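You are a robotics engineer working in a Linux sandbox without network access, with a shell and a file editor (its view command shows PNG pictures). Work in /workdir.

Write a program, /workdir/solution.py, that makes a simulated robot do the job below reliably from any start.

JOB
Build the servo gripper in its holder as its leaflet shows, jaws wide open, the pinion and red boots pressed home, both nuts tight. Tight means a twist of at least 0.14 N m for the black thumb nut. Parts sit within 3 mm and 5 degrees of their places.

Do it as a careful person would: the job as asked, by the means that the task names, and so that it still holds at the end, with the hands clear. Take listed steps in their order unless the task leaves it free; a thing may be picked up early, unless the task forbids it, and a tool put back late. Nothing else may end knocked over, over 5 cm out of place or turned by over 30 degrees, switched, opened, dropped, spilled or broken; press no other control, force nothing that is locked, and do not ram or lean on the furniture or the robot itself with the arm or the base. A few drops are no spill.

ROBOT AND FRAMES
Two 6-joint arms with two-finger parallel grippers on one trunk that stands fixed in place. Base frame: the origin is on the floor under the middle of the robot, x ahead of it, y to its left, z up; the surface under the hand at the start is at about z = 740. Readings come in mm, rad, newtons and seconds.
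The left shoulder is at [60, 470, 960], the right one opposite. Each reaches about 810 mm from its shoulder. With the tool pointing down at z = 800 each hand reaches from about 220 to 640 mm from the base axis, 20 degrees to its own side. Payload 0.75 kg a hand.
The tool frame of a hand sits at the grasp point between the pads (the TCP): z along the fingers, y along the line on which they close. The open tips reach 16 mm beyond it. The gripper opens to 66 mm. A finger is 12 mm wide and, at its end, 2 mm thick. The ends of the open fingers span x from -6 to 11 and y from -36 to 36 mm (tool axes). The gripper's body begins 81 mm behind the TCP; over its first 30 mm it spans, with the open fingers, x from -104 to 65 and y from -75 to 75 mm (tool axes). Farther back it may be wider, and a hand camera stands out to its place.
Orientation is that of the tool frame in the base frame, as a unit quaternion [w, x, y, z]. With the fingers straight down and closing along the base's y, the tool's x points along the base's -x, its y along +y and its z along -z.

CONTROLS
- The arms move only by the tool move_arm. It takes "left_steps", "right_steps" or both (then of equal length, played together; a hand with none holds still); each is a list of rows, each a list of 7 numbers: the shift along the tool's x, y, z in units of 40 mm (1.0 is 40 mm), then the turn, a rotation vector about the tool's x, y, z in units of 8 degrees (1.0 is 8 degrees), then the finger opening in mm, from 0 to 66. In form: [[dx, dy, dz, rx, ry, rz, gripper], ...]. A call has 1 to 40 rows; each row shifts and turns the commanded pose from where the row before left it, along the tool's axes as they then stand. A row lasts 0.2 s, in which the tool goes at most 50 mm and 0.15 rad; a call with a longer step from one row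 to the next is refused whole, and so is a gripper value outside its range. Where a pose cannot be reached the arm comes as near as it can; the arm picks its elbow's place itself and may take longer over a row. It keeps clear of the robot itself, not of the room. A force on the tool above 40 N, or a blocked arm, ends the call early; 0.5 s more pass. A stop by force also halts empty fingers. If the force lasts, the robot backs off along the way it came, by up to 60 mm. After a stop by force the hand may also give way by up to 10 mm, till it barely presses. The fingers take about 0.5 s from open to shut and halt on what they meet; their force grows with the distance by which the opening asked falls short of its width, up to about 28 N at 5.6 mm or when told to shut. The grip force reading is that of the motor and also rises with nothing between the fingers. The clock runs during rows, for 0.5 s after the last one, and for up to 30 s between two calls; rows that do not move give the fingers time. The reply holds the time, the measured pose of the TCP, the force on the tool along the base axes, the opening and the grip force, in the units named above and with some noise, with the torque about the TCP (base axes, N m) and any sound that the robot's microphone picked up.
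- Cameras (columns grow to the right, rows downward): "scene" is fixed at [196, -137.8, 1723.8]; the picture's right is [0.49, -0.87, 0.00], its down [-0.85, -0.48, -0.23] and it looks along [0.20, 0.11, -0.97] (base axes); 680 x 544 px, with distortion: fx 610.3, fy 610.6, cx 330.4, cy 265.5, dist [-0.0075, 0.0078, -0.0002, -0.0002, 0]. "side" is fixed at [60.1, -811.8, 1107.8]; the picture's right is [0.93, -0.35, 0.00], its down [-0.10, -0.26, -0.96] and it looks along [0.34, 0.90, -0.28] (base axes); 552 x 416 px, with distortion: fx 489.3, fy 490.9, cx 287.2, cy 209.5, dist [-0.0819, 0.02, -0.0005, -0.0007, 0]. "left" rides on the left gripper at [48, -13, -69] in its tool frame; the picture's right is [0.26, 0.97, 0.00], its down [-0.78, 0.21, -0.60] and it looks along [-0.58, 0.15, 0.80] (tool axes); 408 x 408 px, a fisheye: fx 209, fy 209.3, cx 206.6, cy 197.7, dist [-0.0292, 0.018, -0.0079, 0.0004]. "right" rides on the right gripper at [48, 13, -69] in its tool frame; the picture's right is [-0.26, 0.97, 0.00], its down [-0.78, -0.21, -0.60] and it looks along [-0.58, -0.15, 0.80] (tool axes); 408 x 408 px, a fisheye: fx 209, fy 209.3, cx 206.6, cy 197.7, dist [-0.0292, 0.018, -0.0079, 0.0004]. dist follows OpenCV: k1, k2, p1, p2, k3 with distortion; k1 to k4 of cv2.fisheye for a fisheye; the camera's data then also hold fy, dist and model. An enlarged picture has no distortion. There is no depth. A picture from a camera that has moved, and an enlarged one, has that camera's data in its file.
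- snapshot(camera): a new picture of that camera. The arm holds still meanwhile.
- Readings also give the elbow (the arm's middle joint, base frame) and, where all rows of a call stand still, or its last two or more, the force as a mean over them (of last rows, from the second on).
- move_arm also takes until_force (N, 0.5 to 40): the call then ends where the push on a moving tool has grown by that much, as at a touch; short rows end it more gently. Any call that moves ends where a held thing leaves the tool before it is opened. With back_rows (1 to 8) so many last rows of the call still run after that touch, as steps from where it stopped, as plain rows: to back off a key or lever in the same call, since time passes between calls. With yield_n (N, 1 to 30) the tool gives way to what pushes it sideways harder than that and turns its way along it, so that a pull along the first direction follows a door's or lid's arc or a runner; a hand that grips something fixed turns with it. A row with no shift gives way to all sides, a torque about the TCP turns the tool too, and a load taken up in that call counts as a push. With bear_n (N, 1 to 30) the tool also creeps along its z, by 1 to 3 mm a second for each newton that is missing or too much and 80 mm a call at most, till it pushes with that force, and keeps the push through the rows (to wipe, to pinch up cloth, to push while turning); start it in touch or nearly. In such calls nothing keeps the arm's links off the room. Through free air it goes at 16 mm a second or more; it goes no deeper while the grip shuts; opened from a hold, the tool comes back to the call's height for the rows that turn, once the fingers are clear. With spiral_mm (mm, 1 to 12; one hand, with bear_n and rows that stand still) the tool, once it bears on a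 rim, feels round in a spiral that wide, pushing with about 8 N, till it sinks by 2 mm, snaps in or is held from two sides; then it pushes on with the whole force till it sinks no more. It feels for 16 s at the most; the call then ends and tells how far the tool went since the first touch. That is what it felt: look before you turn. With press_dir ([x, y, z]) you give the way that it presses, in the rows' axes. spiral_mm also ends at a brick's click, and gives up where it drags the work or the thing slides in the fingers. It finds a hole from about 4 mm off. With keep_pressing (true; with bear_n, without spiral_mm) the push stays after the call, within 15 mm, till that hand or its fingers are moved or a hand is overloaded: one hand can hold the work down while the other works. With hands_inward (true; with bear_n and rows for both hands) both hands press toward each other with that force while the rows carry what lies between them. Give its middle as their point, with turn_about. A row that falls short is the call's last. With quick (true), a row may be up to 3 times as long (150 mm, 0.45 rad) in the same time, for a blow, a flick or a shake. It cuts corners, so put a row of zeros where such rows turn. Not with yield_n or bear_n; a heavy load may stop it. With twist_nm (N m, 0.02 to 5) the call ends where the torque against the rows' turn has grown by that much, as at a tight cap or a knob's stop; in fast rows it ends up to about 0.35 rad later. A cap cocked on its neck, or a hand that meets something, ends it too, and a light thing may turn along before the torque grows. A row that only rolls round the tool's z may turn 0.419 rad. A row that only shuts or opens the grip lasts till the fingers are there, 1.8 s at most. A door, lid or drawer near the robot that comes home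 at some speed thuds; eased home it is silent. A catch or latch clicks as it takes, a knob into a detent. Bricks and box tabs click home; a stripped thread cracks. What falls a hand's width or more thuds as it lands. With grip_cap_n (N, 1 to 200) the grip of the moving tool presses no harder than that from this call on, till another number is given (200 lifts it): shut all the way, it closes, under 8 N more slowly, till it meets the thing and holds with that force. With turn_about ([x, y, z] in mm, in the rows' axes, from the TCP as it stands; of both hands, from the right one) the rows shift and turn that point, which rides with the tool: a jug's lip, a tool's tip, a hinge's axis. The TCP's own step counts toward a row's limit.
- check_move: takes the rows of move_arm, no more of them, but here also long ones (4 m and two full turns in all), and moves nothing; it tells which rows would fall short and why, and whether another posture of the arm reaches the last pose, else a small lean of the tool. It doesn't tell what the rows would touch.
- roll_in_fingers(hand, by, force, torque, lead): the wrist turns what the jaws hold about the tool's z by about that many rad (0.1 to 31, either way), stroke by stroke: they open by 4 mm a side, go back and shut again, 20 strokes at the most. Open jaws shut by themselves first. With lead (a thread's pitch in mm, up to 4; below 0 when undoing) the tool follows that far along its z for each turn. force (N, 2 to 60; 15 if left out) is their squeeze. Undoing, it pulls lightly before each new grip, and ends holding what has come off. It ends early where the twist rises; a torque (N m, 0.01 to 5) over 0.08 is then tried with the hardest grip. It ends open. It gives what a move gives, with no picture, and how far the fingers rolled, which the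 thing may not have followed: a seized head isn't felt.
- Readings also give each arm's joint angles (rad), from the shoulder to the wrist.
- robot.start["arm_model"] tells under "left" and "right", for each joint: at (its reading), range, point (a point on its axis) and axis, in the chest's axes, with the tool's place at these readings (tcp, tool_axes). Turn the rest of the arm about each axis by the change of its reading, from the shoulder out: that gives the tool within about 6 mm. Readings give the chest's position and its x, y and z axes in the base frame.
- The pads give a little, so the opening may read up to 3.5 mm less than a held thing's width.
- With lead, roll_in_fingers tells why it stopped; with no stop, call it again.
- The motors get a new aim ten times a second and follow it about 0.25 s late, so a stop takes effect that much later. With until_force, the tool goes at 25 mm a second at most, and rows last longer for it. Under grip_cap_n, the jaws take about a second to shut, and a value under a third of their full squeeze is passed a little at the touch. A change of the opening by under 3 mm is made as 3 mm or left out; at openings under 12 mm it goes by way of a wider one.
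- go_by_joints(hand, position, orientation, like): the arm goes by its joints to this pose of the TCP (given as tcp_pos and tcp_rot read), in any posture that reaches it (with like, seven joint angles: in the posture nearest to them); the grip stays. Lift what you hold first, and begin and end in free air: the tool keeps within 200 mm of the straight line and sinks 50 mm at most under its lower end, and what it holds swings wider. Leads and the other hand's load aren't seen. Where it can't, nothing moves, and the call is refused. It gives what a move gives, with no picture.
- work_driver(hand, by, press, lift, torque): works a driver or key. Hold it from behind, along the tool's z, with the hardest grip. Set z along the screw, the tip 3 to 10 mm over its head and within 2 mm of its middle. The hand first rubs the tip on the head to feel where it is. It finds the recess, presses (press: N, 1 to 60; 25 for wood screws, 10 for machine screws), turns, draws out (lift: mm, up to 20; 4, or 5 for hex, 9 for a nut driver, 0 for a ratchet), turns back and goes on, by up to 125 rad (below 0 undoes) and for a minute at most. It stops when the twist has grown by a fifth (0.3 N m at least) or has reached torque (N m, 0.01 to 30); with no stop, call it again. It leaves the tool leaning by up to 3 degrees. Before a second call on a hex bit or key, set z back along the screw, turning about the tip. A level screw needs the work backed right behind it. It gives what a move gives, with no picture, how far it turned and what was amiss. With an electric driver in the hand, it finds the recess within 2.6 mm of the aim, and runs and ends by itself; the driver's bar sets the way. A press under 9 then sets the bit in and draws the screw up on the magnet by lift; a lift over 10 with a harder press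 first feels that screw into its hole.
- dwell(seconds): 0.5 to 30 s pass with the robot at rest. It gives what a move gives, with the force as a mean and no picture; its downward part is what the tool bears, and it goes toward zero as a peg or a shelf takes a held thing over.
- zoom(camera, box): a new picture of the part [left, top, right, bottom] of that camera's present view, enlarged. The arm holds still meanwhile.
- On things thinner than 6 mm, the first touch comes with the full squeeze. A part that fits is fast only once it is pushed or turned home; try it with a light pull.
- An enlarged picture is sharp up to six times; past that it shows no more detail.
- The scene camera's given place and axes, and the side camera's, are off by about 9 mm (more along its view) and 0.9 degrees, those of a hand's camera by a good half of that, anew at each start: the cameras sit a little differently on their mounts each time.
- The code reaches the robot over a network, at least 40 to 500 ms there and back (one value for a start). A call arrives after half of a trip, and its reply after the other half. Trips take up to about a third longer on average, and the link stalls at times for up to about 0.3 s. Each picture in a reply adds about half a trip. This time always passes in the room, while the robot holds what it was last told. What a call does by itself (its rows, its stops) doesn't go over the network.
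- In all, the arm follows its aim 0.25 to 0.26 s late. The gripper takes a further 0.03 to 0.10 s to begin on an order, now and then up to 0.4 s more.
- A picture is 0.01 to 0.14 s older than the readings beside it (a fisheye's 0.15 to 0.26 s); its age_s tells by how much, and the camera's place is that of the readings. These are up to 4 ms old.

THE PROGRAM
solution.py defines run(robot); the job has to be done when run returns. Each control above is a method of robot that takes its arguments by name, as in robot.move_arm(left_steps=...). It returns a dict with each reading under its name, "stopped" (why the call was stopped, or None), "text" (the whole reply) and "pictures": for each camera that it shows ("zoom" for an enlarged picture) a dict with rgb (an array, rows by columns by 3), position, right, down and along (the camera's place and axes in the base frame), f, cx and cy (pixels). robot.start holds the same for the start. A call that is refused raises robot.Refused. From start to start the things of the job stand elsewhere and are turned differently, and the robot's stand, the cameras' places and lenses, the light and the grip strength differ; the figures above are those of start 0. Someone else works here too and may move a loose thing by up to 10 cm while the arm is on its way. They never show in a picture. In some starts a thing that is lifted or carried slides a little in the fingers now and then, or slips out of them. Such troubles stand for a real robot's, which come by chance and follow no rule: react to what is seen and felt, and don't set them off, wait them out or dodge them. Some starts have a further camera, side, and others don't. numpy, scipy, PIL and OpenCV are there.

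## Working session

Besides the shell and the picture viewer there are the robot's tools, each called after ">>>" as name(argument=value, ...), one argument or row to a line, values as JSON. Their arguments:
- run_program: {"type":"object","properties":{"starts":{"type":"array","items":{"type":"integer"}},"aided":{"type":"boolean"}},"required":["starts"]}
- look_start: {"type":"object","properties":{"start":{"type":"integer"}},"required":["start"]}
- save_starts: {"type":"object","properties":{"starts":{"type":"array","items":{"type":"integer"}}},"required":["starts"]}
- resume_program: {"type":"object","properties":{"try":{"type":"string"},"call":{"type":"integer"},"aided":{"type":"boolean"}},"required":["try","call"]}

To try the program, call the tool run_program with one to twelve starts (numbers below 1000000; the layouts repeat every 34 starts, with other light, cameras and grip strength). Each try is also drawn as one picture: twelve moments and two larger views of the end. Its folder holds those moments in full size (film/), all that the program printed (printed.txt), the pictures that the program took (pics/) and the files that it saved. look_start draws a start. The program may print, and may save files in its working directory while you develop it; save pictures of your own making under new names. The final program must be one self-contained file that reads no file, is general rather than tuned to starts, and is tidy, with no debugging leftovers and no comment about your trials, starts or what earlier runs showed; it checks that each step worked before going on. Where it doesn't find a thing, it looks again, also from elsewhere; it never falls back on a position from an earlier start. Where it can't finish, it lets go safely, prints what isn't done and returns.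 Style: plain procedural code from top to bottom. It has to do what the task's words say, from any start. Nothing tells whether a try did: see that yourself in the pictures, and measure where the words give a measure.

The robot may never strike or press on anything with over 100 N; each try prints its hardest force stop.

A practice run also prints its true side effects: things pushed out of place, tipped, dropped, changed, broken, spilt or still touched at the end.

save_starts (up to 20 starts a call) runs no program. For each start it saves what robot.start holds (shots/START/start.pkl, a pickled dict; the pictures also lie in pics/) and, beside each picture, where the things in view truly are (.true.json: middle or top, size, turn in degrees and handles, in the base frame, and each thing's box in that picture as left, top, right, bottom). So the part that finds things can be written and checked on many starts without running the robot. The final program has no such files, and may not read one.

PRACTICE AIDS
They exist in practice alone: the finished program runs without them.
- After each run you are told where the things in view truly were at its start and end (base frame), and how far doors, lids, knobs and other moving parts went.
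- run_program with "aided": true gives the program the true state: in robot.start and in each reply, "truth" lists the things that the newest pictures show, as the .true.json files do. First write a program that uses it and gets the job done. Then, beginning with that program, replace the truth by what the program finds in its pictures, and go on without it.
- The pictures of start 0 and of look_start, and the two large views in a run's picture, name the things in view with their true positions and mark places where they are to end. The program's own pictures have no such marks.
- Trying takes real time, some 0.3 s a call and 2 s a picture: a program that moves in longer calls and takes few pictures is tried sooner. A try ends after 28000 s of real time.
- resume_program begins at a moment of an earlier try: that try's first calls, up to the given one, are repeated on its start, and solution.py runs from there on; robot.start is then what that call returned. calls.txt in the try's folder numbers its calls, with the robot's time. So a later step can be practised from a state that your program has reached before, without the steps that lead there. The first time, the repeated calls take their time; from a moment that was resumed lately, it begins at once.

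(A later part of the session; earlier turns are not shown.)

View /workdir/v/a.png

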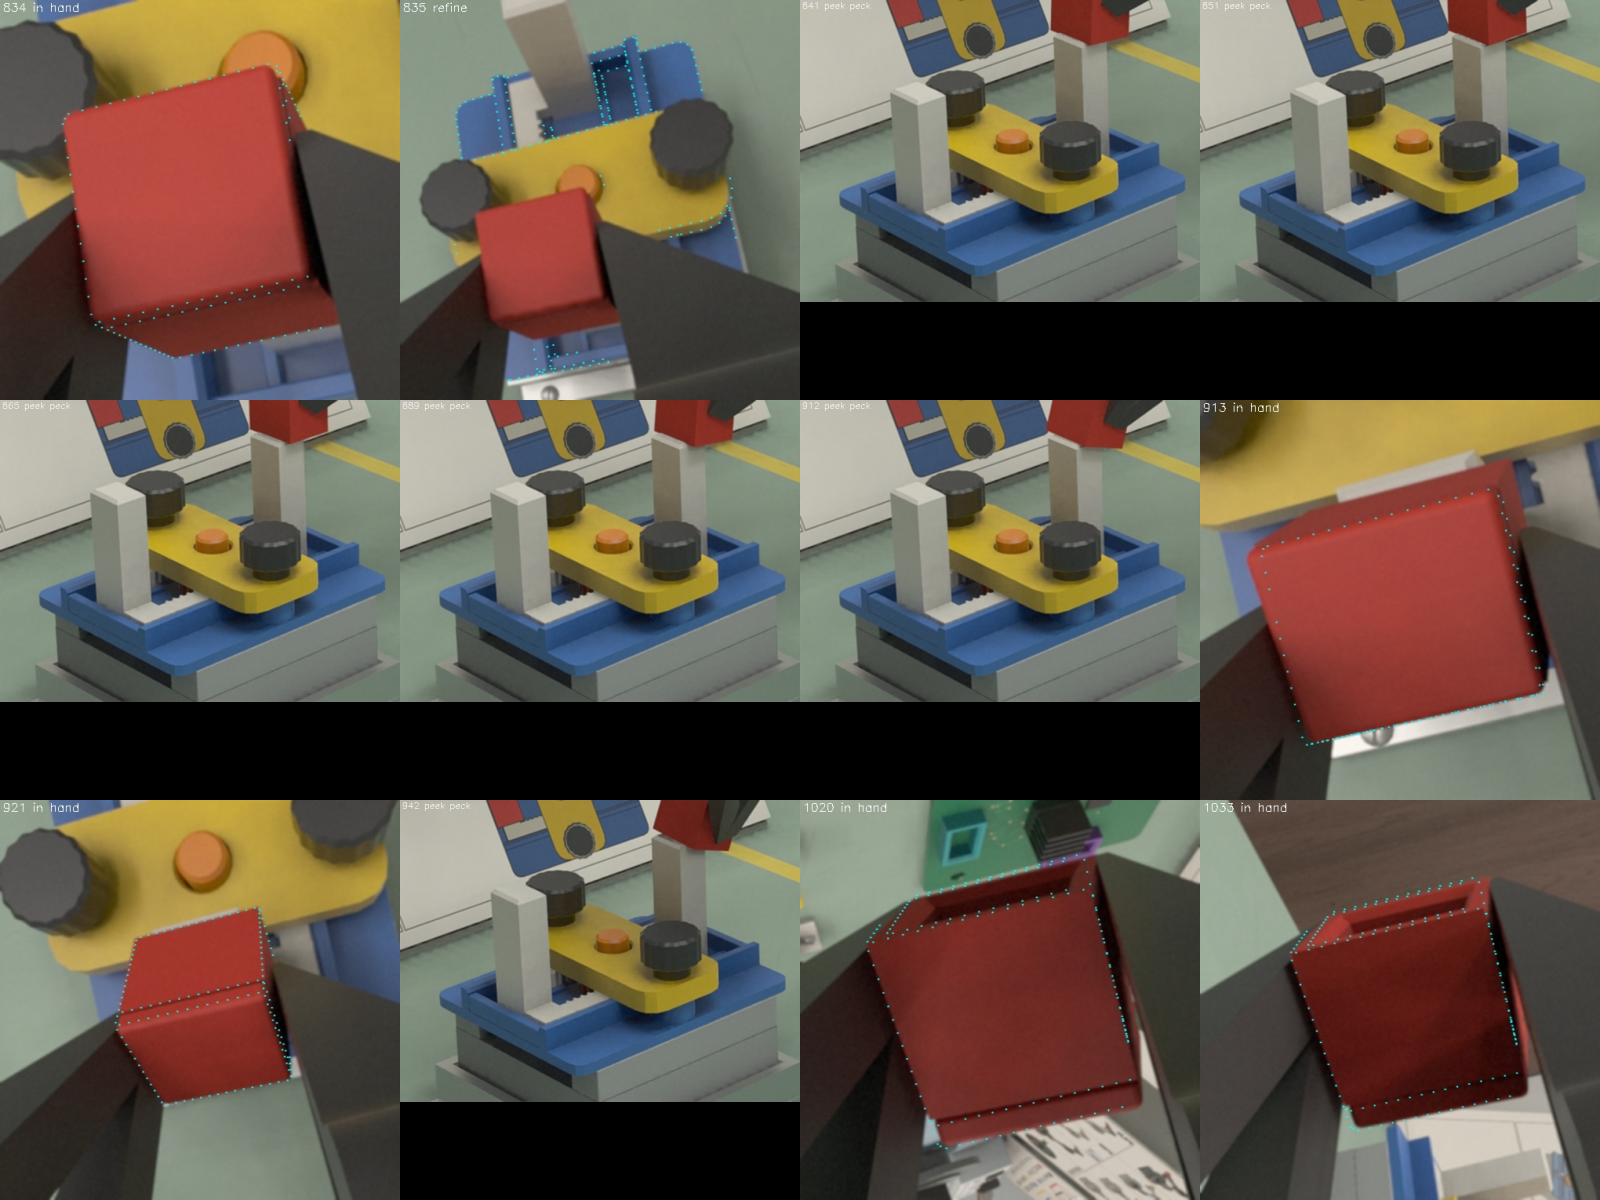

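```bash
cd /workdir && grep -n "RESTS" src/*.py && sed -n '/^def lying_at/,/^def /p' src/*.py && sed -n '/^RESTS/,/^$/p' src/*.py && cat > t99.py <<'E'
import glob,re,pickle,sys
import numpy as np
for d in sorted(glob.glob('runs/04[59]_start*')+glob.glob('runs/03[5-8]_start*')):
    try: L=open(d+'/log.txt').read().split('\n')
    except: continue
    after=False; out=[]
    for i,l in enumerate(L):
        if 'STEP nut' in l: after=True
        m=re.match(r'(\d+) \d+ built rack (\w+) found ([\d.]+) n (\d+) \[\s*(\S+) (\S+)',l)
        if after and m: out.append('%s %s %s n%s %s'%(m[1],m[2][0],m[3],m[4],m[5]))
    print(d[5:], ' | '.join(out))
E
python3 t99.py | cut -c1-250
```

```text
src/h_planning.py:8:RESTS = {kind: [np.eye(4)] for kind in SYMMETRY}
src/h_planning.py:9:RESTS["servo"] += [turn_x(np.pi / 2), turn_x(-np.pi / 2)]
src/h_planning.py:10:RESTS["pinion"] += [turn_y(33 * DEG)]
src/h_planning.py:11:RESTS["rack"] += [turn_x(-18 * DEG)]
src/h_planning.py:12:RESTS["nut"] += [turn_y(55 * DEG), turn_y(105 * DEG)]
src/h_planning.py:13:RESTS["boot"] = [turn_y(-np.pi / 2), turn_x(np.pi / 2), np.eye(4)]
src/h_planning.py:218:    radius = max(np.linalg.norm(apply(rest, corners)[:, :2], axis=1).max() for rest in RESTS[part["kind"]])
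src/h_planning.py:247:    as_it_came = abs((part["pose"] @ inverse(RESTS[part["kind"]][0]))[2, 2]) > 0.99
src/h_planning.py:258:    flat, rests = laid_flat(work, part["kind"], part["pose"]), RESTS[part["kind"]]
src/i_survey.py:182:            poses = lying_at(work, kind, centre[:2] + offset, RESTS[kind][:1], 15)
src/i_survey.py:254:    matches = scan(work, view, kind, lying_at(work, kind, middle, RESTS[kind][:1], 7.5), 24 if tumbled else 14, 0.8)
src/j_handling.py:161:               for rest in [*RESTS[part["kind"]], as_taken] for spot in lying_at(work, part["kind"], place, [rest], 30)]
def lying_at(work, kind, place, rests, step):
    """Poses of a part that rests with its middle over a place, turned by every step of so many degrees."""
    poses = []
    for rest in rests:
        period = 360 / SYMMETRY[kind] if abs(rest[2, 2]) > 0.99 else 360
        for angle in np.arange(0, period if period > 30 else 1, step) * DEG:
            poses.append(resting(work, kind, shift(*place[:2], 0) @ turn_z(angle) @ rest @ shift(-centre_of(kind))))
    return poses


def free_places(work, part):
RESTS = {kind: [np.eye(4)] for kind in SYMMETRY}
RESTS["servo"] += [turn_x(np.pi / 2), turn_x(-np.pi / 2)]
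RESTS["pinion"] += [turn_y(33 * DEG)]
RESTS["rack"] += [turn_x(-18 * DEG)]
RESTS["nut"] += [turn_y(55 * DEG), turn_y(105 * DEG)]
RESTS["boot"] = [turn_y(-np.pi / 2), turn_x(np.pi / 2), np.eye(4)]

035_start35 800 s 0.68 n133 0.3 | 829 s 0.65 n180 -1.9 | 845 l 0.61 n136 0.2 | 892 s 0.76 n170 -0.7 | 923 s 0.75 n172 0. | 939 l 0.60 n134 0.9
035_start40 831 s 0.69 n193 0.1 | 847 l 0.61 n82 0. | 896 s 0.73 n208 -1. | 926 s 0.73 n208 0. | 942 l 0.74 n71 -0.2
035_start46 725 s 0.78 n204 -5.3 | 742 r 0.62 n32 0.9 | 790 s 0.77 n205 -1.8 | 821 s 0.77 n205 -0. | 839 l 0.60 n164 -0.4
035_start48 687 s 0.62 n185 0.2 | 704 l 0.71 n83 -0.2 | 753 s 0.74 n195 -3.4 | 782 s 0.74 n195 -0. | 798 l 0.67 n78 0.1
035_start69 854 s 0.80 n234 -2.6 | 883 s 0.82 n214 -0. | 899 l 0.55 n61 -0. | 949 s 0.79 n219 -0.2 | 983 s 0.79 n219 0. | 1000 l 0.58 n151 0.7
035_start71 744 s 0.70 n200 -0.8 | 760 l 0.56 n41 1.3 | 808 s 0.74 n207 -5.7 | 827 l 0.54 n225 -0.1 | 894 s 0.73 n208 -8.4 | 910 l 0.66 n54 -0.5
035_start74 807 s 0.70 n191 -1.4 | 824 l 0.57 n162 -0.3 | 873 s 0.80 n205 -2.6 | 903 s 0.80 n205 0. | 919 l 0.52 n74 0.7
035_start77 728 s 0.70 n200 -4.5 | 744 l 0.56 n138 0.8 | 774 s 0.69 n205 -0.8 | 791 r 0.62 n182 0.4 | 840 s 0.77 n206 -1.9 | 858 l 0.59 n197 0.4
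035_start80 715 s 0.70 n203 -2.5 | 733 r 0.64 n81 0.4 | 784 s 0.74 n222 -0.6 | 817 s 0.73 n222 -0. | 833 l 0.56 n117 0.8
035_start82 680 s 0.76 n195 0. | 697 l 0.69 n76 -0.2 | 747 s 0.77 n217 -1.3 | 784 s 0.77 n210 0. | 802 l 0.68 n156 0.6
035_start84 776 s 0.70 n194 -1.8 | 793 r 0.42 n52 7.5 | 841 s 0.75 n217 -1. | 861 r 0.59 n152 0.
035_start87 1292 s 0.27 n98 -3.6 | 1295 r 0.24 n173 -2.8 | 1298 r 0.71 n205 -14.7 | 1301 r 0.35 n178 -3. | 1317 r 0.79 n26 -13.3 | 1364 s 0.63 n102 -1.8 | 1393 s 0.63 n111 0. | 1410 l 0.60 n151 0.2
036_start77 
037_start102 732 s 0.79 n221 -3.6 | 748 r 0.59 n116 0. | 796 s 0.79 n220 -1.4 | 826 s 0.79 n220 -0. | 842 l 0.62 n114 0.6
037_start104 754 s 0.62 n176 0.6 | 770 r 0.64 n128 2.3 | 818 s 0.72 n202 -0.3 | 848 s 0.73 n202 0. | 865 l 0.52 n151 -0.8
037_start106 949 s 0.72 n91 -6.3 | 969 r 0.63 n139 0.3 | 1034 s 0.68 n101 -0.4 | 1050 l 0.68 n124 1.
037_start107 655 s 0.77 n205 -0.9 | 673 l 0.69 n53 -0.4 | 739 s 0.76 n223 -2.4 | 755 l 0.62 n33 0.
037_start109 930 s 0.70 n206 -5.5 | 946 r 0.66 n131 0.4 | 993 s 0.76 n200 0.3 | 1009 r 0.66 n177 0.1
037_start110 744 s 0.68 n199 -2.2 | 761 r 0.60 n167 0.2 | 813 s 0.78 n196 -2.8 | 830 l 0.60 n160 -0.5
037_start112 
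037_start113 720 s 0.77 n194 -0.8 | 736 r 0.60 n172 0.1 | 786 s 0.76 n210 -6.3 | 816 s 0.77 n210 -0. | 832 l 0.57 n124 0.4
037_start115 742 s 0.72 n217 -3.2 | 758 r 0.70 n54 0. | 815 s 0.75 n203 -0.1 | 832 r 0.64 n76 -0.2
037_start117 773 s 0.73 n197 -1.7 | 790 r 0.66 n166 0.1 | 840 s 0.78 n223 -2.7 | 857 r 0.74 n85 0.2
037_start119 737 s 0.70 n121 -2.3 | 754 l 0.69 n131 -0.1 | 801 s 0.67 n123 -2.9 | 832 s 0.67 n129 -0. | 851 l 0.66 n136 0.2
037_start120 920 s 0.75 n205 -6.5 | 937 r 0.72 n57 0. | 984 s 0.80 n241 -1.8 | 1015 s 0.80 n241 0. | 1033 r 0.68 n83 0.3
038_start112 
045_start128 1196 s 0.69 n201 -11. | 1214 r 0.66 n144 1.3 | 1261 s 0.75 n208 -8.1 | 1277 l 0.64 n110 0.3
045_start196 929 s 0.70 n202 -7.5 | 945 r 0.60 n180 0.3 | 993 s 0.77 n208 -5.7 | 1009 l 0.69 n108 1.1
045_start54 765 s 0.76 n197 -2.6 | 781 l 0.66 n130 0.3 | 831 s 0.79 n196 -1.1 | 860 s 0.80 n202 -0.1 | 878 l 0.61 n134 0.6
045_start56 753 s 0.65 n190 -0.2 | 771 r 0.62 n188 0.1 | 822 s 0.79 n190 -1.3 | 838 l 0.58 n159 0.6
045_start58 676 s 0.69 n206 -0.1 | 692 l 0.57 n41 0.6 | 737 s 0.78 n213 -3.7 | 767 s 0.77 n213 0. | 783 l 0.58 n117 0.7
045_start60 995 s 0.74 n202 -11.5 | 1012 r 0.60 n145 1.9 | 1076 s 0.77 n196 -2. | 1092 l 0.62 n85 0.3
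045_start61 683 s 0.77 n236 -6.9 | 700 r 0.32 n38 7.2 | 750 s 0.75 n199 -1.8 | 782 s 0.75 n199 -0. | 798 l 0.65 n53 -0.1
045_start63 679 s 0.73 n202 -2.7 | 695 r 0.59 n167 0.1 | 744 s 0.81 n200 -1.8 | 773 s 0.81 n200 -0. | 790 l 0.66 n85 0.3
045_start64 760 s 0.60 n132 -3.8 | 777 r 0.60 n54 0.6 | 828 s 0.79 n225 -4. | 858 s 0.79 n224 0. | 877 l 0.68 n91 0.
045_start65 742 s 0.68 n215 -4.8 | 758 r 0.55 n137 0.2 | 807 s 0.77 n212 -3.7 | 823 l 0.61 n189 0.3
045_start94 882 s 0.72 n209 -8.1 | 898 r 0.58 n170 0.4 | 946 s 0.81 n197 -5.7 | 962 l 0.65 n74 -0.2
045_start99 717 s 0.75 n193 -1.4 | 733 r 0.60 n170 1. | 781 s 0.81 n226 -5.9 | 798 l 0.59 n94 -2.2
049_start306 813 s 0.69 n221 -3.8 | 830 r 0.61 n184 0.4 | 882 s 0.79 n199 -0.9 | 912 s 0.79 n198 -0. | 928 l 0.62 n120 0.6
049_start308 705 s 0.78 n223 -3.1 | 719 s 0.78 n223 -0. | 735 r 0.59 n68 -0.3 | 784 s 0.77 n206 -1. | 813 s 0.78 n205 -0. | 829 l 0.77 n121 0.3
049_start310 937 s 0.75 n189 -6.3 | 954 r 0.61 n141 0. | 1001 s 0.81 n199 -2. | 1017 l 0.56 n103 -1.4
049_start313 766 s 0.63 n154 -3.1 | 782 r 0.55 n128 0.7 | 850 s 0.56 n126 -1.7 | 866 r 0.55 n75 0.3
049_start315 713 s 0.74 n109 -5.1 | 729 l 0.52 n93 0.1 | 777 s 0.78 n209 -2. | 794 l 0.66 n164 0.6
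049_start317 766 s 0.66 n185 0.8 | 783 r 0.60 n139 -0.1 | 831 s 0.78 n195 -9.2 | 860 s 0.78 n195 -0. | 876 l 0.60 n123 0.1
049_start319 755 s 0.66 n207 -3.9 | 772 r 0.58 n57 -0.3 | 821 s 0.76 n211 -2.9 | 840 r 0.53 n88 0.5
049_start322 816 s 0.69 n202 -5.9 | 832 r 0.38 n24 10.9 | 1064 s 0.72 n191 -6.7 | 1080 r 0.67 n50 0.4 | 1146 s 0.78 n213 -4.1 | 1167 s 0.79 n214 0. | 1188 s 0.79 n214 -0. | 1209 s 0.79 n214 0. | 1230 s 0.78 n214 -0. | 1251 s 0.78 n214 0. | 1272 s 0.7
049_start325 1256 s 0.38 n188 4.6 | 1272 r 0.88 n20 -14. | 1341 s 0.26 n184 -3.4 | 1344 r 0.24 n175 -5.2 | 1347 r 0.44 n203 -13.3 | 1363 r 0.66 n130 -2.7 | 1409 s 0.78 n198 -0.9 | 1438 s 0.79 n198 0. | 1455 l 0.56 n116 0.3
049_start332 846 s 0.78 n187 -7.8 | 862 r 0.53 n143 0.8 | 926 s 0.81 n196 -4.3 | 942 l 0.69 n78 -0. | 1082 s 0.80 n203 1.6 | 1098 r 0.52 n134 0.2
049_start337 800 s 0.76 n91 -4.8 | 816 r 0.55 n145 0.6 | 865 s 0.67 n105 -4.1 | 882 l 0.63 n115 0.4
049_start366 999 s 0.74 n204 -6.7 | 1017 r 0.61 n165 2.1 | 1080 s 0.80 n195 -5.5 | 1097 l 0.60 n113 0.
```

```bash
cd /workdir && cat src/m_run.py && d=runs/049_start322/dbg; python3 mont.py v/a.png 2 600 $d/0816*.jpg $d/0832*.jpg
```

```text
# ---------------------------------------------------------------------------
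# The job
# ---------------------------------------------------------------------------

TRIES_PER_STEP = 14


def set_up(work):
    """Find the holder and learn each arm's offsets. Tells whether that worked."""
    if not any(find_holder(work) for _ in range(3)):
        return False
    return all(any(calibrate(work, arm) for _ in range(2)) for arm in work["arms"].values())


def avoid(work, arm, kind, tool):
    """Holding that kind of part at this pose of the tool has failed, so plans will prefer other ways."""
    work["failed"].append({"hand": arm["hand"], "kind": kind, "tool": tool})


def move_part(work, parts, seat, detour=False):
    """Take the handiest of the parts, and build it in or set it down on its way there. Tells whether it could try."""
    plans = [(plan(work, part, holder_pose(work) @ seat, detour), part) for part in parts]
    plans = [(*choice, part) for choice, part in plans if choice]
    if not plans:
        return any(pick_costs(work, part).min() == np.inf and drag_out(work, part) for part in parts)
    _, arm, grasp, spot, part = min(plans, key=lambda choice: choice[0])
    try:
        if not pick_up(work, arm, part, grasp):
            note("PICK FAILED", part["kind"], truth(part["kind"]))  #D
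            avoid(work, arm, part["kind"], last_seen(part) @ grasp["pose"])
        elif spot is not None:
            set_down(work, arm, spot)
        else:
            pose = hold_for(work, arm, holder_pose(work) @ seat)[1]
            build_in(work, arm, seat)
            if part["state"] != "built":
                note("BUILD FAILED", part["kind"], part["state"], truth(part["kind"]))  #D
                avoid(work, arm, part["kind"], pose @ grasp["pose"])
                free_hands(work)
                lose(part)
    except Slipped:
        note("SLIPPED", part["kind"], arm["opening"], truth(part["kind"]))  #D
        housing_touched(work)
    free_hands(work)
    return True


def fetch_early(work):
    """Bring forward each part behind the holder that will be hard to get at once more is built."""
    loose = [part for part in work["parts"] if part["state"] == "loose" and part["pose"] is not None]
    for part in loose:
        x, y, _ = middle_of(part["kind"], part["pose"]) - holder_pose(work)[:3, 3]
        if x > -20 and abs(y) < 170:
            number = max(number for number, (kind, _) in enumerate(STEPS) if kind == part["kind"])
            built_by_then = [{"kind": kind, "state": "built", "seat": seat} for kind, seat in STEPS[:number]]
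            cost = pick_costs(dict(work, parts=loose + built_by_then), part).min()
            note("later", part["kind"], (round(x), round(y)), "%.1f" % cost)  #D
            if cost > TIGHT_COST + 0.5 and cost >= pick_costs(work, part).min() + 2:
                if move_part(work, [part], STEPS[number][1], detour=True):
                    return True
    return False


def part_in(work, kind, seat):
    """The part that is in the seat, or None. One that has dropped into it counts as built in."""
    for part in work["parts"]:
        if part["kind"] == kind and part["state"] == "loose" and part["pose"] is not None:
            off = apart(kind, holder_pose(work) @ seat, part["pose"])
            if is_seated(kind, off):
                part.update(state="built", seat=seat, off=off, snapped=False, home=False)
        if part["kind"] == kind and part["state"] == "built" and np.linalg.norm((part["seat"] - seat)[:2, 3]) < 20:
            return part
    return None


def make_fast(work, part):
    """Press or screw a seated part home, or slide its jaw open. Tells whether it is as it should be."""
    if part["kind"] in PRESS_POINTS and not part["home"]:
        part["home"] = push_home(work, part)
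        if not part["home"]:
            return False
    if part["kind"] == "nut":
        return tighten(work, part, 3)
    return part["kind"] not in ("rack", "boot") or keep_open(work, part)


def do_step(work, kind, seat):
    """One step of the leaflet. Tells whether it is done."""
    for attempt in range(TRIES_PER_STEP):
        if part_in(work, kind, seat) is None:
            picture = survey(work)
            if attempt == 0:
                work["before"] = picture
            if kind == "boot":
                find_jaw(work, seat)
            if attempt < 6 and kind in ("servo", "rack") and fetch_early(work):
                continue
            check_survey(work, DEV["truth"]) if attempt == 0 and kind == "servo" else None  #D
        seat = seat_now(work, kind, seat)
        found = [part for part in work["parts"] if (part["kind"], part["state"]) == (kind, "loose")
                 and part["pose"] is not None]
        if part_in(work, kind, seat) is None and not move_part(work, found, seat):
            for part in found:
                part.update(pose=None, last=None)
        part = part_in(work, kind, seat)
        if part is not None and make_fast(work, part):
            return True
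    return False


def built(work, kind):
    return [part for part in work["parts"] if part["kind"] == kind and part["state"] == "built"]


def build(work):
    """Follow the leaflet. Gives what is not done, or None."""
    if not set_up(work):
        return "nothing is built: the holder was not found, or the hands' cameras could not make it out"
    for number, (kind, seat) in enumerate(STEPS):
        if not do_step(work, kind, seat):
            return "not built in: " + ", ".join(kind for kind, _ in STEPS[number:])
        note("STEP", kind, truth(kind), truth("holder"))  #D
        checkpoint(work, "done " + kind)  #D
        if kind == "nut" and len(built(work, "nut")) == 2:
            first = part_in(work, *STEPS[number - 1])
            if not any(tighten(work, first, 2) for _ in range(2)):
                return "a nut is not tight, and the boots are not on"
    if not all([do_step(work, kind, seat) for kind, seat in STEPS if kind == "boot"]):
        return "a jaw is not wide open with its boot on"
    return None


def run(robot):
    work = start_work(robot)
    work["parts"] = [{"kind": kind, "state": "loose", "pose": None, "last": None, "height": 6.0} for kind, _ in STEPS]
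    try:
        undone = build(work)
    except robot.Refused as refusal:
        undone = "stopped, since the robot refused a move: %s" % refusal
    free_hands(work)
    make_room(work)
    print(undone or "The gripper is built.")
```

View /workdir/v/a.png

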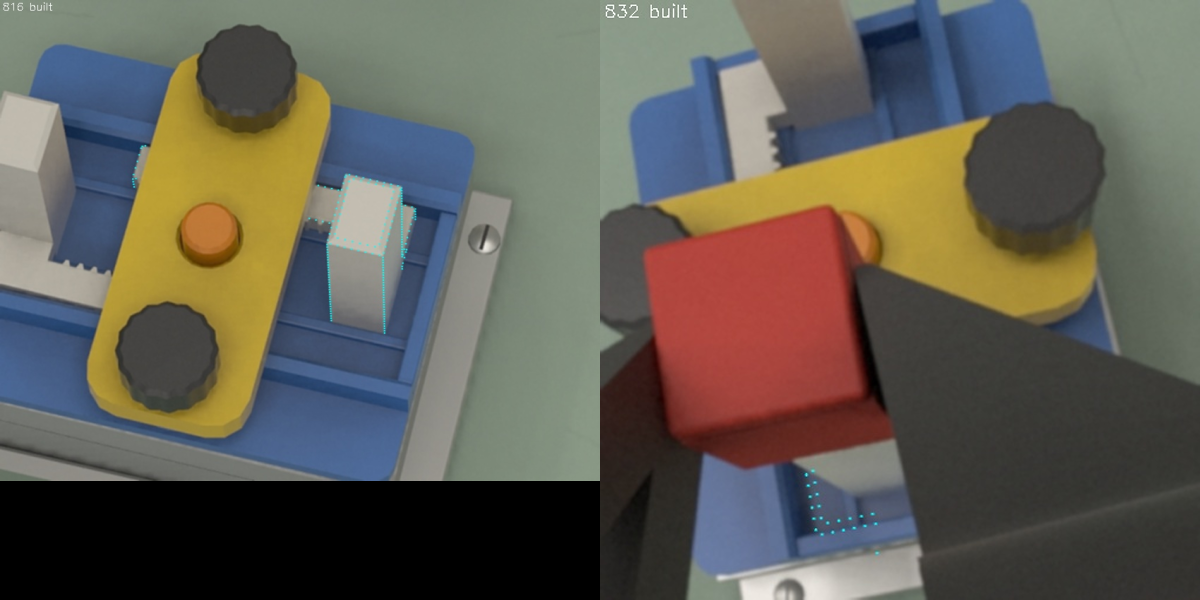

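```bash
cd /workdir && cat src/d_vision.py | sed -n 60,196p; grep -n "EDGES_NEEDED" src/*.py | head -3; sed -n '/^EDGES_NEEDED/,/^$/p' src/*.py; cat replay.py | head -60
```

```text
            if away > 1.2 * radius:
                for side in (-1, 1):
                    a = np.arctan2(eye[1] - y, eye[0] - x) + side * np.arccos(radius / away)
                    foot = [x + radius * np.cos(a), y + radius * np.sin(a)]
                    own.append(segment([*foot, z0], [*foot, z1]))
        own = np.vstack(own)
        edges.append(np.hstack([apply(pose, own[:, :3]), own[:, 3:] @ pose[:3, :3].T]))
    edges = np.vstack(edges)
    edges = edges[in_picture(view, edges[:, :3])]
    edges = edges[np.linalg.norm(np.cross(unit(edges[:, :3]), edges[:, 3:]), axis=1) > 0.25]
    edges = edges[::1 + len(edges) // (3 * most)]
    edges = edges[~blocked(bodies, edges[:, :3])]
    edges = edges[~blocked(screens, edges[:, :3], grow=0.6)]
    return edges[::1 + len(edges) // (2 * most)]


def edge_pixels(view, edges):
    """Where the edge samples lie in the picture, and their normals there."""
    pixels = project(view, edges[:, :3])
    along = unit(project(view, edges[:, :3] + 0.1 * edges[:, 3:]) - pixels)
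    return pixels, along[:, ::-1] * [1, -1]


def edge_strength(view, pixels, normals):
    """Change of colour across the normals, and the part of it that runs the wrong way."""
    gradient = np.concatenate([sample(view["gradients"][..., :3], pixels),
                               sample(view["gradients"][..., 3:], pixels)], axis=-1)
    nx, ny = normals[..., :1], normals[..., 1:]
    across = np.linalg.norm(gradient[..., :3] * nx + gradient[..., 3:] * ny, axis=-1)
    along = np.linalg.norm(gradient[..., :3] * ny - gradient[..., 3:] * nx, axis=-1)
    return across, along


def match_edges(view, pixels, normals, reach):
    """For each sample the offset to the likeliest edge along its normal, and its merit."""
    offsets = np.arange(-24, 25) * max(0.5, reach / 20)
    offsets = offsets[np.abs(offsets) <= reach + 1]
    across, along = edge_strength(view, pixels[:, None] + offsets[:, None] * normals[:, None], normals[:, None])
    clear = np.maximum(across - 1.3 * along, 0)
    merit = clear ** 2 / (clear ** 2 + view["faint"] ** 2) * (0.75 + 0.25 * clear / (clear + 8 * view["faint"]))
    merit[:, 1:-1] *= (across[:, 1:-1] >= across[:, :-2]) & (across[:, 1:-1] >= across[:, 2:])
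    merit[:, [0, -1]] = 0
    best = np.clip(np.argmax(merit * np.exp(-(offsets / reach) ** 2), axis=1), 1, len(offsets) - 2)
    rows = np.arange(len(pixels))
    before, at, after = (across[rows, best + k] for k in (-1, 0, 1))
    fine = np.clip((before - after) / (2 * np.minimum(before - 2 * at + after, -1e-9)), -0.5, 0.5)
    return offsets[best] + fine * (offsets[1] - offsets[0]), merit[rows, best]


def pixel_slopes(view, points, normals, pivot):
    """How far samples move along their normals for small shifts and turns about the pivot."""
    depth = points[:, 2:]
    pull = np.hstack([normals, -np.sum(normals * points[:, :2], axis=1, keepdims=True) / depth]) * view["f"] / depth
    return np.hstack([pull @ pivot[:3, :3], np.cross(points - pivot[:3, 3], pull) @ pivot[:3, :3]])


def fit_edges(view, bodies, pivot, doubt, screens=(), start=None, reaches=(9, 6, 4, 3, 2, 2)):
    """Move the bodies as one, about the pivot, till their edges lie on the picture's.

    All poses are in the camera's frame. doubt is the covariance of the given place, along the
    pivot's axes. Gives the motion, the share of edges found, and the information that they hold.
    """
    motion, trust = np.eye(4) if start is None else start, np.linalg.inv(doubt)
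    result = {"motion": motion, "six": np.zeros(6), "found": 0.0, "count": 0, "information": np.zeros((6, 6))}
    for reach in reaches:
        edges = seen_edges(view, [(shape, motion @ pose) for shape, pose in bodies], screens)
        if len(edges) < 12:
            return dict(result, found=0.0)
        pixels, normals = edge_pixels(view, edges)
        offset, merit = match_edges(view, pixels, normals, reach)
        slopes = pixel_slopes(view, edges[:, :3], normals, motion @ pivot)
        so_far = to_six(inverse(pivot) @ motion @ pivot)
        worth = min(1.0, 40 / len(edges)) / max(0.5, reach / 5) ** 2
        step = np.zeros(6)
        for width in (1.2, 0.8, 0.6, 0.5):
            left_over = (offset - slopes @ step) / max(width * reach, 1.2)
            weight = worth * merit * np.maximum(1 - left_over ** 2, 0) ** 2
            information = slopes.T @ (slopes * weight[:, None])
            step = np.linalg.solve(information + trust, slopes.T @ (weight * offset) - trust @ so_far)
        motion = motion @ pivot @ from_six(step) @ inverse(pivot)
        near = np.exp(-((offset - slopes @ step) / 1.3) ** 2)
        result = {"motion": motion, "six": to_six(inverse(pivot) @ motion @ pivot),
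                  "found": float(np.mean(merit * near)), "count": len(edges), "information": information}
    return result


def direction_maps(view, coarse):
    """For eight edge directions, how well an edge near each pixel agrees (every coarse-th pixel)."""
    if ("maps", coarse) not in view:
        gx, gy = view["gradients"][..., :3], view["gradients"][..., 3:]
        xx, xy, yy = (gx * gx).sum(2), (gx * gy).sum(2), (gy * gy).sum(2)
        maps = []
        for a in np.arange(8) * np.pi / 8:
            across = xx * np.cos(a) ** 2 + xy * np.sin(2 * a) + yy * np.sin(a) ** 2
            clear = np.maximum(across - 4 * (xx + yy - across), 0).astype(np.float32)
            merit = cv2.dilate(clear / (clear + (2 * view["faint"]) ** 2), np.ones((coarse | 1, coarse | 1)))
            maps.append(cv2.GaussianBlur(merit, (0, 0), 0.6 * coarse)[::coarse, ::coarse])
        view["maps", coarse] = np.array(maps, np.float32)
    return view["maps", coarse]


def best_shift(view, pixels, normals, radius, coarse=3):
    """The shift in the picture, within the radius, that puts the most samples on edges."""
    span = int(radius / coarse) + 1
    maps = np.pad(direction_maps(view, coarse), ((0, 0), (span, span + 1), (span, span + 1)))
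    bins = np.round(np.arctan2(normals[:, 1], normals[:, 0]) * 8 / np.pi).astype(int) % 8
    score = np.zeros((2 * span + 1, 2 * span + 1), np.float32)
    for (column, row), which in zip(np.round(pixels / coarse).astype(int), bins):
        score += maps[which, row:row + 2 * span + 1, column:column + 2 * span + 1]
    steps = np.arange(-span, span + 1)
    score *= (1 - 0.12 * (steps[:, None] ** 2 + steps ** 2) / span ** 2) / len(pixels)
    row, column = np.unravel_index(np.argmax(score), score.shape)
    return np.array([steps[column], steps[row]]) * coarse, float(score[row, column])


def locate(view, bodies, pivot, doubt, screens, starts, radius, keep, weigh=None):
    """Like fit_edges, from several starting motions, each first slid by up to radius mm.

    weigh, if given, tells from the bodies of a fit by what factor its share of found edges counts.
    """
    trials = []
    for start in starts:
        edges = seen_edges(view, [(shape, start @ pose) for shape, pose in bodies], screens, most=150)
        if len(edges) < 12:
            continue
        middle = np.median(edges[:, :3], axis=0)
        moved, score = best_shift(view, *edge_pixels(view, edges), radius * view["f"] / middle[2])
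        target = unit(middle + [*(moved * middle[2] / view["f"]), 0]) * np.linalg.norm(middle)
        trials.append((score, shift(target - middle) @ start))
    trials.sort(key=lambda trial: -trial[0])
    fits = [fit_edges(view, bodies, pivot, doubt, screens, start) for _, start in trials[:keep]]
    fits.append(fit_edges(view, bodies, pivot, doubt, screens, starts[0]))
    for fit in fits if weigh else ():
        fit["found"] *= weigh(placed(fit["motion"], bodies))
    return max(fits, key=lambda fit: fit["found"] * min(1.0, fit["count"] / 40))


src/i_survey.py:20:EDGES_NEEDED = {kind: 0.33 for kind in SHAPES} | {"nut": 0.22}
src/i_survey.py:352:                 doubt, screens, EDGES_NEEDED[kind])
src/j_handling.py:45:        if best["found"] > max(1.3 * EDGES_NEEDED[kind], 0.8 * arm["best found"]):
EDGES_NEEDED = {kind: 0.33 for kind in SHAPES} | {"nut": 0.22}

# feeds a recorded try's replies and pictures back to the code, to work on the estimator offline
from base import *
import base,json
from PIL import Image
class Replay:
    class Refused(Exception): pass
    def __init__(s,run):
        s.calls=pickle.load(open(f'/workdir/runs/{run}/rec.pkl','rb')); s.dir=f'/workdir/runs/{run}/pics'
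        s.zooms=sorted(glob.glob(s.dir+'/*_zoom.png'),key=lambda f:int(f.split('/')[-1].split('_')[0])); s.i=0; s.z=0
        s.start=s.calls[0][2]
        for k,p in s.start['pictures'].items(): p['rgb']=np.array(Image.open(f'{s.dir}/000_{k}.png').convert('RGB'))
    def __getattr__(s,name):
        def call(**kw):
            s.i+=1; n,k,r=s.calls[s.i]
            assert n==name,(s.i,n,name)
            if n=='zoom': r['pictures']['zoom']['rgb']=np.array(Image.open(s.zooms[s.z]).convert('RGB')); s.z+=1
            return r
        return call
```

```bash
cd /workdir && cat src/l_nuts.py; cat devlib.py | head -150
```

```text
# ---------------------------------------------------------------------------
# Running a nut down. The studs lie too far off for a hand that points straight
# down, so the leaning hand swings about the stud's axis, stroke by stroke.
# ---------------------------------------------------------------------------

PITCH, STROKE_GAP, TIGHT_TWIST = 1.0, 4.5, 0.14
STROKE_ANGLES = -np.arange(144) * 2.5 * DEG
POST_EDGES = block(-6, 6, -8, 8, 28, 49.5)["edges"][::2, :3]

# Grasps for the strokes. The high ones keep the fingers farther from the jaws' posts.
STROKE_GRASPS = (grasps_in(np.eye(4), [(0, 0, 8, 0, 21.4, 0)], np.arange(0, 56, 5))
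                 + grasps_in(np.eye(4), [(2, 0, 10, 0, 21.4, 1.0)], np.arange(25, 51, 2.5)))


def post_room(work, tools, width):
    """For each pose of the tool, how far its fingers stay from the jaws' posts, shut and open."""
    posts = np.vstack([apply(holder_pose(work) @ part["seat"], POST_EDGES) for part in work["parts"]
                       if part["kind"] == "rack" and part["state"] == "built"])
    points = (posts - tools[:, None, :3, 3]) @ tools[:, :3, :3]
    points[..., 1] = np.abs(points[..., 1])
    rooms = [depth_outside(FINGERS[1]["solids"], points.reshape(-1, 3) - [0, half, 0])
             for half in (width / 2 - 0.5, width / 2 + STROKE_GAP)]
    return np.minimum(*rooms).reshape(len(tools), -1).min(axis=1)


def stroke_runs(work, arm, pose, grasp, room, reach=np.inf):
    """Over two clockwise turns of a nut's pose, the unbroken runs of angles at which the grasp works."""
    nut = (SHAPES["nut"], pose)
    bodies = [body for body in obstacles(work) if body[0] is not nut[0] or np.linalg.norm((body[1] - pose)[:2, 3]) > 10]
    tools = np.array([pose @ turn_z(angle) @ grasp["pose"] for angle in STROKE_ANGLES])
    works = (posture_cost(arm, tools) < 6) & (post_room(work, tools, grasp["width"]) > room)
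    works &= np.linalg.norm(wrist_of(arm, tools), axis=1) < reach
    for k in np.nonzero(works[::2])[0] * 2:
        works[k:k + 2] &= crowding_cost(work, bodies, nut, tools[k], grasp["width"] + 2 * STROKE_GAP) < 6
    joints, runs = joints_for(arm, tools), [[]]
    for turns, k in itertools.product((0, 1), range(len(tools))):
        if not works[k] or np.abs(joints[k] - joints[k - 1]).max() > 0.13:
            runs.append([])
        if works[k]:
            runs[-1].append(STROKE_ANGLES[k] - 2 * np.pi * turns)
    return runs


def stroke_range(work, arm, pose, grasp, room, reach=np.inf):
    return np.array(max(stroke_runs(work, arm, pose, grasp, room, reach), key=len))


def in_rows(angles):
    """A run of angles, thinned out to one for each row."""
    return np.linspace(angles[0], angles[-1], (len(angles) + 1) // 3 + 1)


def best_stroke(work, pose):
    """The arm, the grasp and the angles for the widest strokes, up to half a turn; None if there is no room for any."""
    for room, reach, enough in ((3.5, 590, 12), (2.5, 592, 10), (1.2, 593, 7), (0.5, 595, 5), (0.5, np.inf, 3)):
        choices = [(arm, grasp, stroke_range(work, arm, pose, grasp, room, reach))
                   for arm in work["arms"].values() for grasp in STROKE_GRASPS]
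        choices = [choice for choice in choices if len(choice[2]) > enough]
        note(room, sorted([(len(r) * 2.5 - 2.5, a["hand"][0], round(np.arccos(-g["pose"][2, 2]) / DEG, 1), round(apply(g["pose"], TIP)[0])) for a, g, r in choices])[::-1][:6])  #D
        if choices:
            merits = [np.log(min(len(angles), 85)) - 0.2 * grasp["cost"] for _, grasp, angles in choices]
            arm, grasp, angles = choices[np.argmax(merits)]
            return arm, grasp, in_rows(angles[max(len(angles) - 73, 0) // 2:][:73])
    return None


def stroke_path(arm, pose, grasp, angles):
    """Joint angles for the hand to follow the nut through these turns, down its thread."""
    poses = [lifted(pose, (angle - angles[0]) * PITCH / (2 * np.pi)) @ turn_z(angle) for angle in angles]
    return np.array([reachable_joints(arm, turned @ grasp["pose"]) for turned in poses])


def start_thread(work, arm, seat):
    """Turn the nut that has just been set on its stud as far as the hand goes."""
    pose = holder_pose(work) @ lifted(seat, seat_miss(work, arm, seat)[2] - 3)
    angles = in_rows(np.append(0.0, stroke_runs(work, arm, lifted(pose, 3), arm["grasp"], 2.0)[0][1:85]))
    note("start thread", angles[[0, -1]] / DEG, truth("nut"))  #D
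    follow(work, arm, stroke_path(arm, pose, {"pose": inverse(arm["in hand"])}, angles))
    note("started", arm["force"].round(), arm["torque"], truth("nut"))  #D


def feel_stroke(work, arm, path, step, idle=None):
    """Follow a stroke so many rows at a time. Gives the twist after each piece, and whether the nut was firm.

    It is firm when the twist exceeds that of the idle stroke, or when the fingers walk off it.
    """
    twists = []
    for first in range(1, len(path), step):
        piece = path[first:first + step]
        stopped = follow(work, arm, piece)
        twists.append(arm["torque"][2])
        walked = np.linalg.norm(miss(work, arm, tool_pose(arm, piece[-1]))[0][:2])
        note("  piece", "%.2f idle %.2f walked %.1f" % (twists[-1], -9 if idle is None else idle[len(twists) - 1], walked), arm["opening"], arm["force"].round(), [t[1] for t in truth("nut")], [t[3][0] for t in truth("nut")], [t[0][1] for t in truth("rack")])  #D
        if idle is not None and (stopped or walked > 4 or twists[-1] - idle[len(twists) - 1] > TIGHT_TWIST):
            return twists, True
    return twists, False


def tighten(work, part, firm_strokes):
    """Turn a nut down till so many strokes in a row have found it firm. Tells whether it is tight on its seat."""
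    stroke = best_stroke(work, holder_pose(work) @ part["seat"])
    if stroke is None:
        return False
    arm, grasp, angles = stroke
    opening, drop = grasp["width"] + 2 * STROKE_GAP, (angles[0] - angles[-1]) * PITCH / (2 * np.pi)

    def nut_pose(height):
        return holder_pose(work) @ lifted(part["seat"], height)

    def tool_at(height, angle):
        return nut_pose(height) @ turn_z(angle) @ grasp["pose"]

    make_room(work, arm)
    travel(work, arm, tool_at(34, angles[0]), opening)
    look_at_housing(work, arm["hand"])
    height = part["height"]
    note("tighten", arm["hand"], describe(grasp), angles[[0, -1]] / DEG, height)  #D
    sink(work, arm, tool_at(height, angles[0]), (12, 4, 0))
    idle, firm, turned = None, 0, 0.0
    while firm < firm_strokes and turned < part["height"] + 3.5:
        if not any(settle(work, arm, tool_at(height, angles[0]), ()) for _ in range(3)):
            break
        near_seat = height < 2.0
        if near_seat and idle is None:
            idle = feel_stroke(work, arm, stroke_path(arm, nut_pose(height), grasp, angles), 4)[0]
            reached = len(angles) - 1
        else:
            arm["bound"] = True
            if not -4.5 < grip(work, arm, "nut") - grasp["width"] < 1.5:
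                break
            level = height - miss(work, arm, tool_at(height, angles[0]))[0][2] - 1.5
            path = stroke_path(arm, nut_pose(level), grasp, angles)
            twists, is_firm = feel_stroke(work, arm, path, 4 if near_seat else len(path), idle)
            reached = min(4 * len(twists), len(angles) - 1) if near_seat else len(angles) - 1
            firm = firm + 1 if is_firm else 0
            turned += drop * max(reached / (len(angles) - 1), 0.3)
            height = max(height - drop * reached / (len(angles) - 1), 0)
            set_grip(work, arm, opening)
            arm["bound"] = False
        if firm < firm_strokes:
            if np.abs(miss(work, arm, tool_at(height, angles[reached]))[0][:2]).max() > 2.5:
                nudge(work, arm, tool_at(height, angles[reached]))
            follow(work, arm, stroke_path(arm, nut_pose(height), grasp, angles)[reached - 1::-1])
            note("back", miss(work, arm, tool_at(height, angles[0]))[0].round(1), arm["force"].round(), [t[1] for t in truth("nut")])  #D
    let_go(work, arm, grasp["width"] + 1)
    housing_touched(work)
    off = look_at_seated(work, arm["hand"], part)
    peek(work, "tightened")  #D
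    part["height"] = height if off is None else max(off[2], 0)
    if not is_seated("nut", off) and firm < firm_strokes:
        lose(part)
    return firm >= firm_strokes and part["height"] < 2.5
# development helpers, exec'd into the program's namespace
import pickle,os,json,sys,traceback,time as _time
DEV={'log':None,'t':0,'n':0,'calls':[],'truth':[],'sk':0,'sketch':True}
UNKNOWNS['side']=slice(55,55)
_known=known
def known(work,name,estimate=None): return np.zeros(6) if name=='side' else _known(work,name,estimate)
np.set_printoptions(suppress=True,linewidth=200,precision=2)
NAMES={'gripper housing':'holder','guide plate':'plate','gripper cover':'cover','gripper servo':'servo','rack jaw':'rack','pinion':'pinion','black thumb nut':'nut','finger boot':'boot'}
def note(*a):
    import re
    s=re.sub(r'\[ ','[',re.sub(' +',' ',' '.join(str(x) for x in a)))
    print('%d %.0f %s'%(DEV['n'],DEV['t'],s),file=DEV['log'] or sys.stdout,flush=True)
def six(T):
    x=to_six(T); x[3:]/=DEG; return x.round(1)
def describe(g):
    T=g['pose']; return 'at %s z %s x %s'%(apply(T,TIP).round(),T[:3,2].round(2),T[:3,0].round(2))
def true_pose(n,ce,yaw):
    T=shift(ce[0],ce[1],740)@turn_z(yaw*DEG)
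    if n=='rack': T=T@shift(25.5,-6.4,0)
    if n=='boot': T=T@shift(0,0,9.4)@turn_y(-np.pi/2)@shift(0,0,-12)
    return T
def draw(view,bodies,screens=(),scale=1,col=(255,255,0),im=None):
    if im is None: im=cv2.resize((255*(view['rgb'][...,::-1]/255)**.7).astype(np.uint8),None,fx=scale,fy=scale,interpolation=cv2.INTER_CUBIC)
    e=seen_edges(view,bodies,screens,most=1000) if bodies else []
    if len(e):
        px,n=edge_pixels(view,e)
        for u in px: cv2.circle(im,tuple(int(x) for x in np.round(((u+.5)*scale-.5)*16)),9,col,-1,cv2.LINE_AA,4)
    return im
def sketch(view,tag,bodies=(),screens=()):
    if not DEV['sketch']: return
    os.makedirs('dbg',exist_ok=True); im=draw(view,bodies,screens,1.25); DEV['sk']+=1
    cv2.putText(im,'%d %s'%(DEV['n'],tag),(3,14),0,.5,(255,255,255),1); cv2.imwrite('dbg/%04d_%03d_%s.jpg'%(DEV['n'],DEV['sk']%1000,tag.replace(' ','_')),im)
def truth(kind):
    return [(t['centre'],t['yaw'],t['tilt'],t['foot_top_z']) for t in DEV['truth'] if NAMES.get(t['name'])==kind]
def peek(work,tag,point=None,size=45):
    """pictures for my own eyes"""
    p=apply(holder_pose(work),[0,0,65]) if point is None else point
    for cam in('side',):
        if cam in work['lenses']: sketch(take_view(work,cam,p+size*np.vstack([np.eye(3),-np.eye(3)]),0),'peek '+tag)
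class Recorder:
    def __init__(s,robot): s.r=robot; s.start=robot.start; s.Refused=robot.Refused; DEV['truth']=robot.start.get('truth',[]); DEV['log']=open('log.txt','w'); DEV['calls'].append(('start',{},s.slim(robot.start)))
    def slim(s,r): return dict(r,pictures={k:{a:b for a,b in p.items() if a!='rgb'} for k,p in (r.get('pictures') or {}).items()})
    def __getattr__(s,name):
        def call(**kw):
            r=getattr(s.r,name)(**kw); DEV['n']+=1; DEV['t']=r.get('time',DEV['t']); DEV['truth']=r.get('truth',DEV['truth'])
            DEV['calls'].append((name,kw,s.slim(r))); DEV['last']=r
            extra=[l for l in r['text'].split('\n') if not l.startswith(('stops so far','left_','right_','chest','time','left joints','right joints'))] if 'time' in r else []
            if extra: note('TEXT',' / '.join(extra)[:260])
            return r
        return call
def checkpoint(work,tag):
    note('CHECKPOINT',tag,'cpu %.0f'%_time.process_time()); work['time']=DEV['t']; pickle.dump({k:v for k,v in work.items() if k!='robot'},open('state_%d.pkl'%DEV['n'],'wb'))
def dev_run(robot,body):
    rec=Recorder(robot)
    try: body(rec)
    except Exception: note(traceback.format_exc()); raise
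    finally: note('END cpu %.0f'%_time.process_time()); pickle.dump(DEV['calls'],open('rec.pkl','wb'))
def survey_truth(work,T):
    t=[t for t in T if t['name']=='gripper housing'][0]
    work['estimate'][:4]=[*t['centre'][:2],740,t['yaw']*DEG]; work['doubt'][:4,:4]=np.diag([16,16,4,.0005])
    seen=set()
    for t in T:
        k=NAMES.get(t['name']); key=(k,tuple(t['centre']))
        if k and k!='holder' and key not in seen: seen.add(key); work['parts'].append(dict(kind=k,state='loose',failed=[],pose=true_pose(k,t['centre'],t['yaw'])))
    hx,hy=work['estimate'][:2]
    a=np.array([[hx+168,y,740] for y in(hy-260,hy+260)]+[[hx+256,y,z] for y in(hy-260,hy+260) for z in(740,1010)])
    work['fixtures']=[(make_shape([{'corners':a,'edges':segment(a[0],a[1])}]),np.eye(4))]

def check_survey(work,T):
    for p in work['parts']:
        if p['state']!='loose': continue
        if p['pose'] is None: note('SURVEY',p['kind'],'MISSING'); continue
        c=[true_pose(p['kind'],t['centre'],t['yaw']) for t in T if NAMES.get(t['name'])==p['kind']]
        if not c: continue
        m=centre_of(p['kind']); t=min(c,key=lambda t:np.linalg.norm(apply(t,m)-apply(p['pose'],m)))
        note('SURVEY',p['kind'],(apply(p['pose'],m)-apply(t,m)).round(1),round(wrap(yaw_of(p['pose']@inverse(t)),2*np.pi/(1 if p['kind']=='boot' else SYMMETRY[p['kind']]))/DEG,1))

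def resumed(robot,folder,n):
    work=pickle.load(open('/workdir/runs/%s/state_%d.pkl'%(folder,n),'rb')); work['robot']=robot; DEV['n']=n; work.setdefault('heard','')
    for a in work['arms'].values(): take_readings(a,robot.start)
    return work
def begin(robot):
    """fresh start, or the checkpoint whose readings match"""
    import glob
    DEV['sketch']=True
    if robot.start['time']>0.5:
        for f in sorted(glob.glob('/workdir/runs/*/state_*.pkl'),reverse=True):
            w=pickle.load(open(f,'rb'))
            if all(np.abs(np.delete(robot.start[h+'_joint angles'],2)-w['arms'][h]['joints']).max()<.05 for h in HANDS) and f.split('/')[-2].split('_')[1]==os.getcwd().split('_')[-1] and abs(w.get('time',robot.start['time'])-robot.start['time'])<3:
                note('RESUMED',f); return resumed(robot,f.split('/')[-2],int(f.split('_')[-1][:-4]))
        raise Exception('no checkpoint')
    work=start_work(robot)
    work['parts']=[dict(kind=k,state='loose',failed=[],pose=None) for k,_ in STEPS]
    T=list(robot.start['truth'])
    note('HOLDER',find_holder(work),known(work,'holder'),truth('holder'))
    T+=DEV['truth']
    for a in work['arms'].values(): calibrate(work,a)
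    survey(work); check_survey(work,T+DEV['truth'])
    checkpoint(work,'surveyed')
    return work
```

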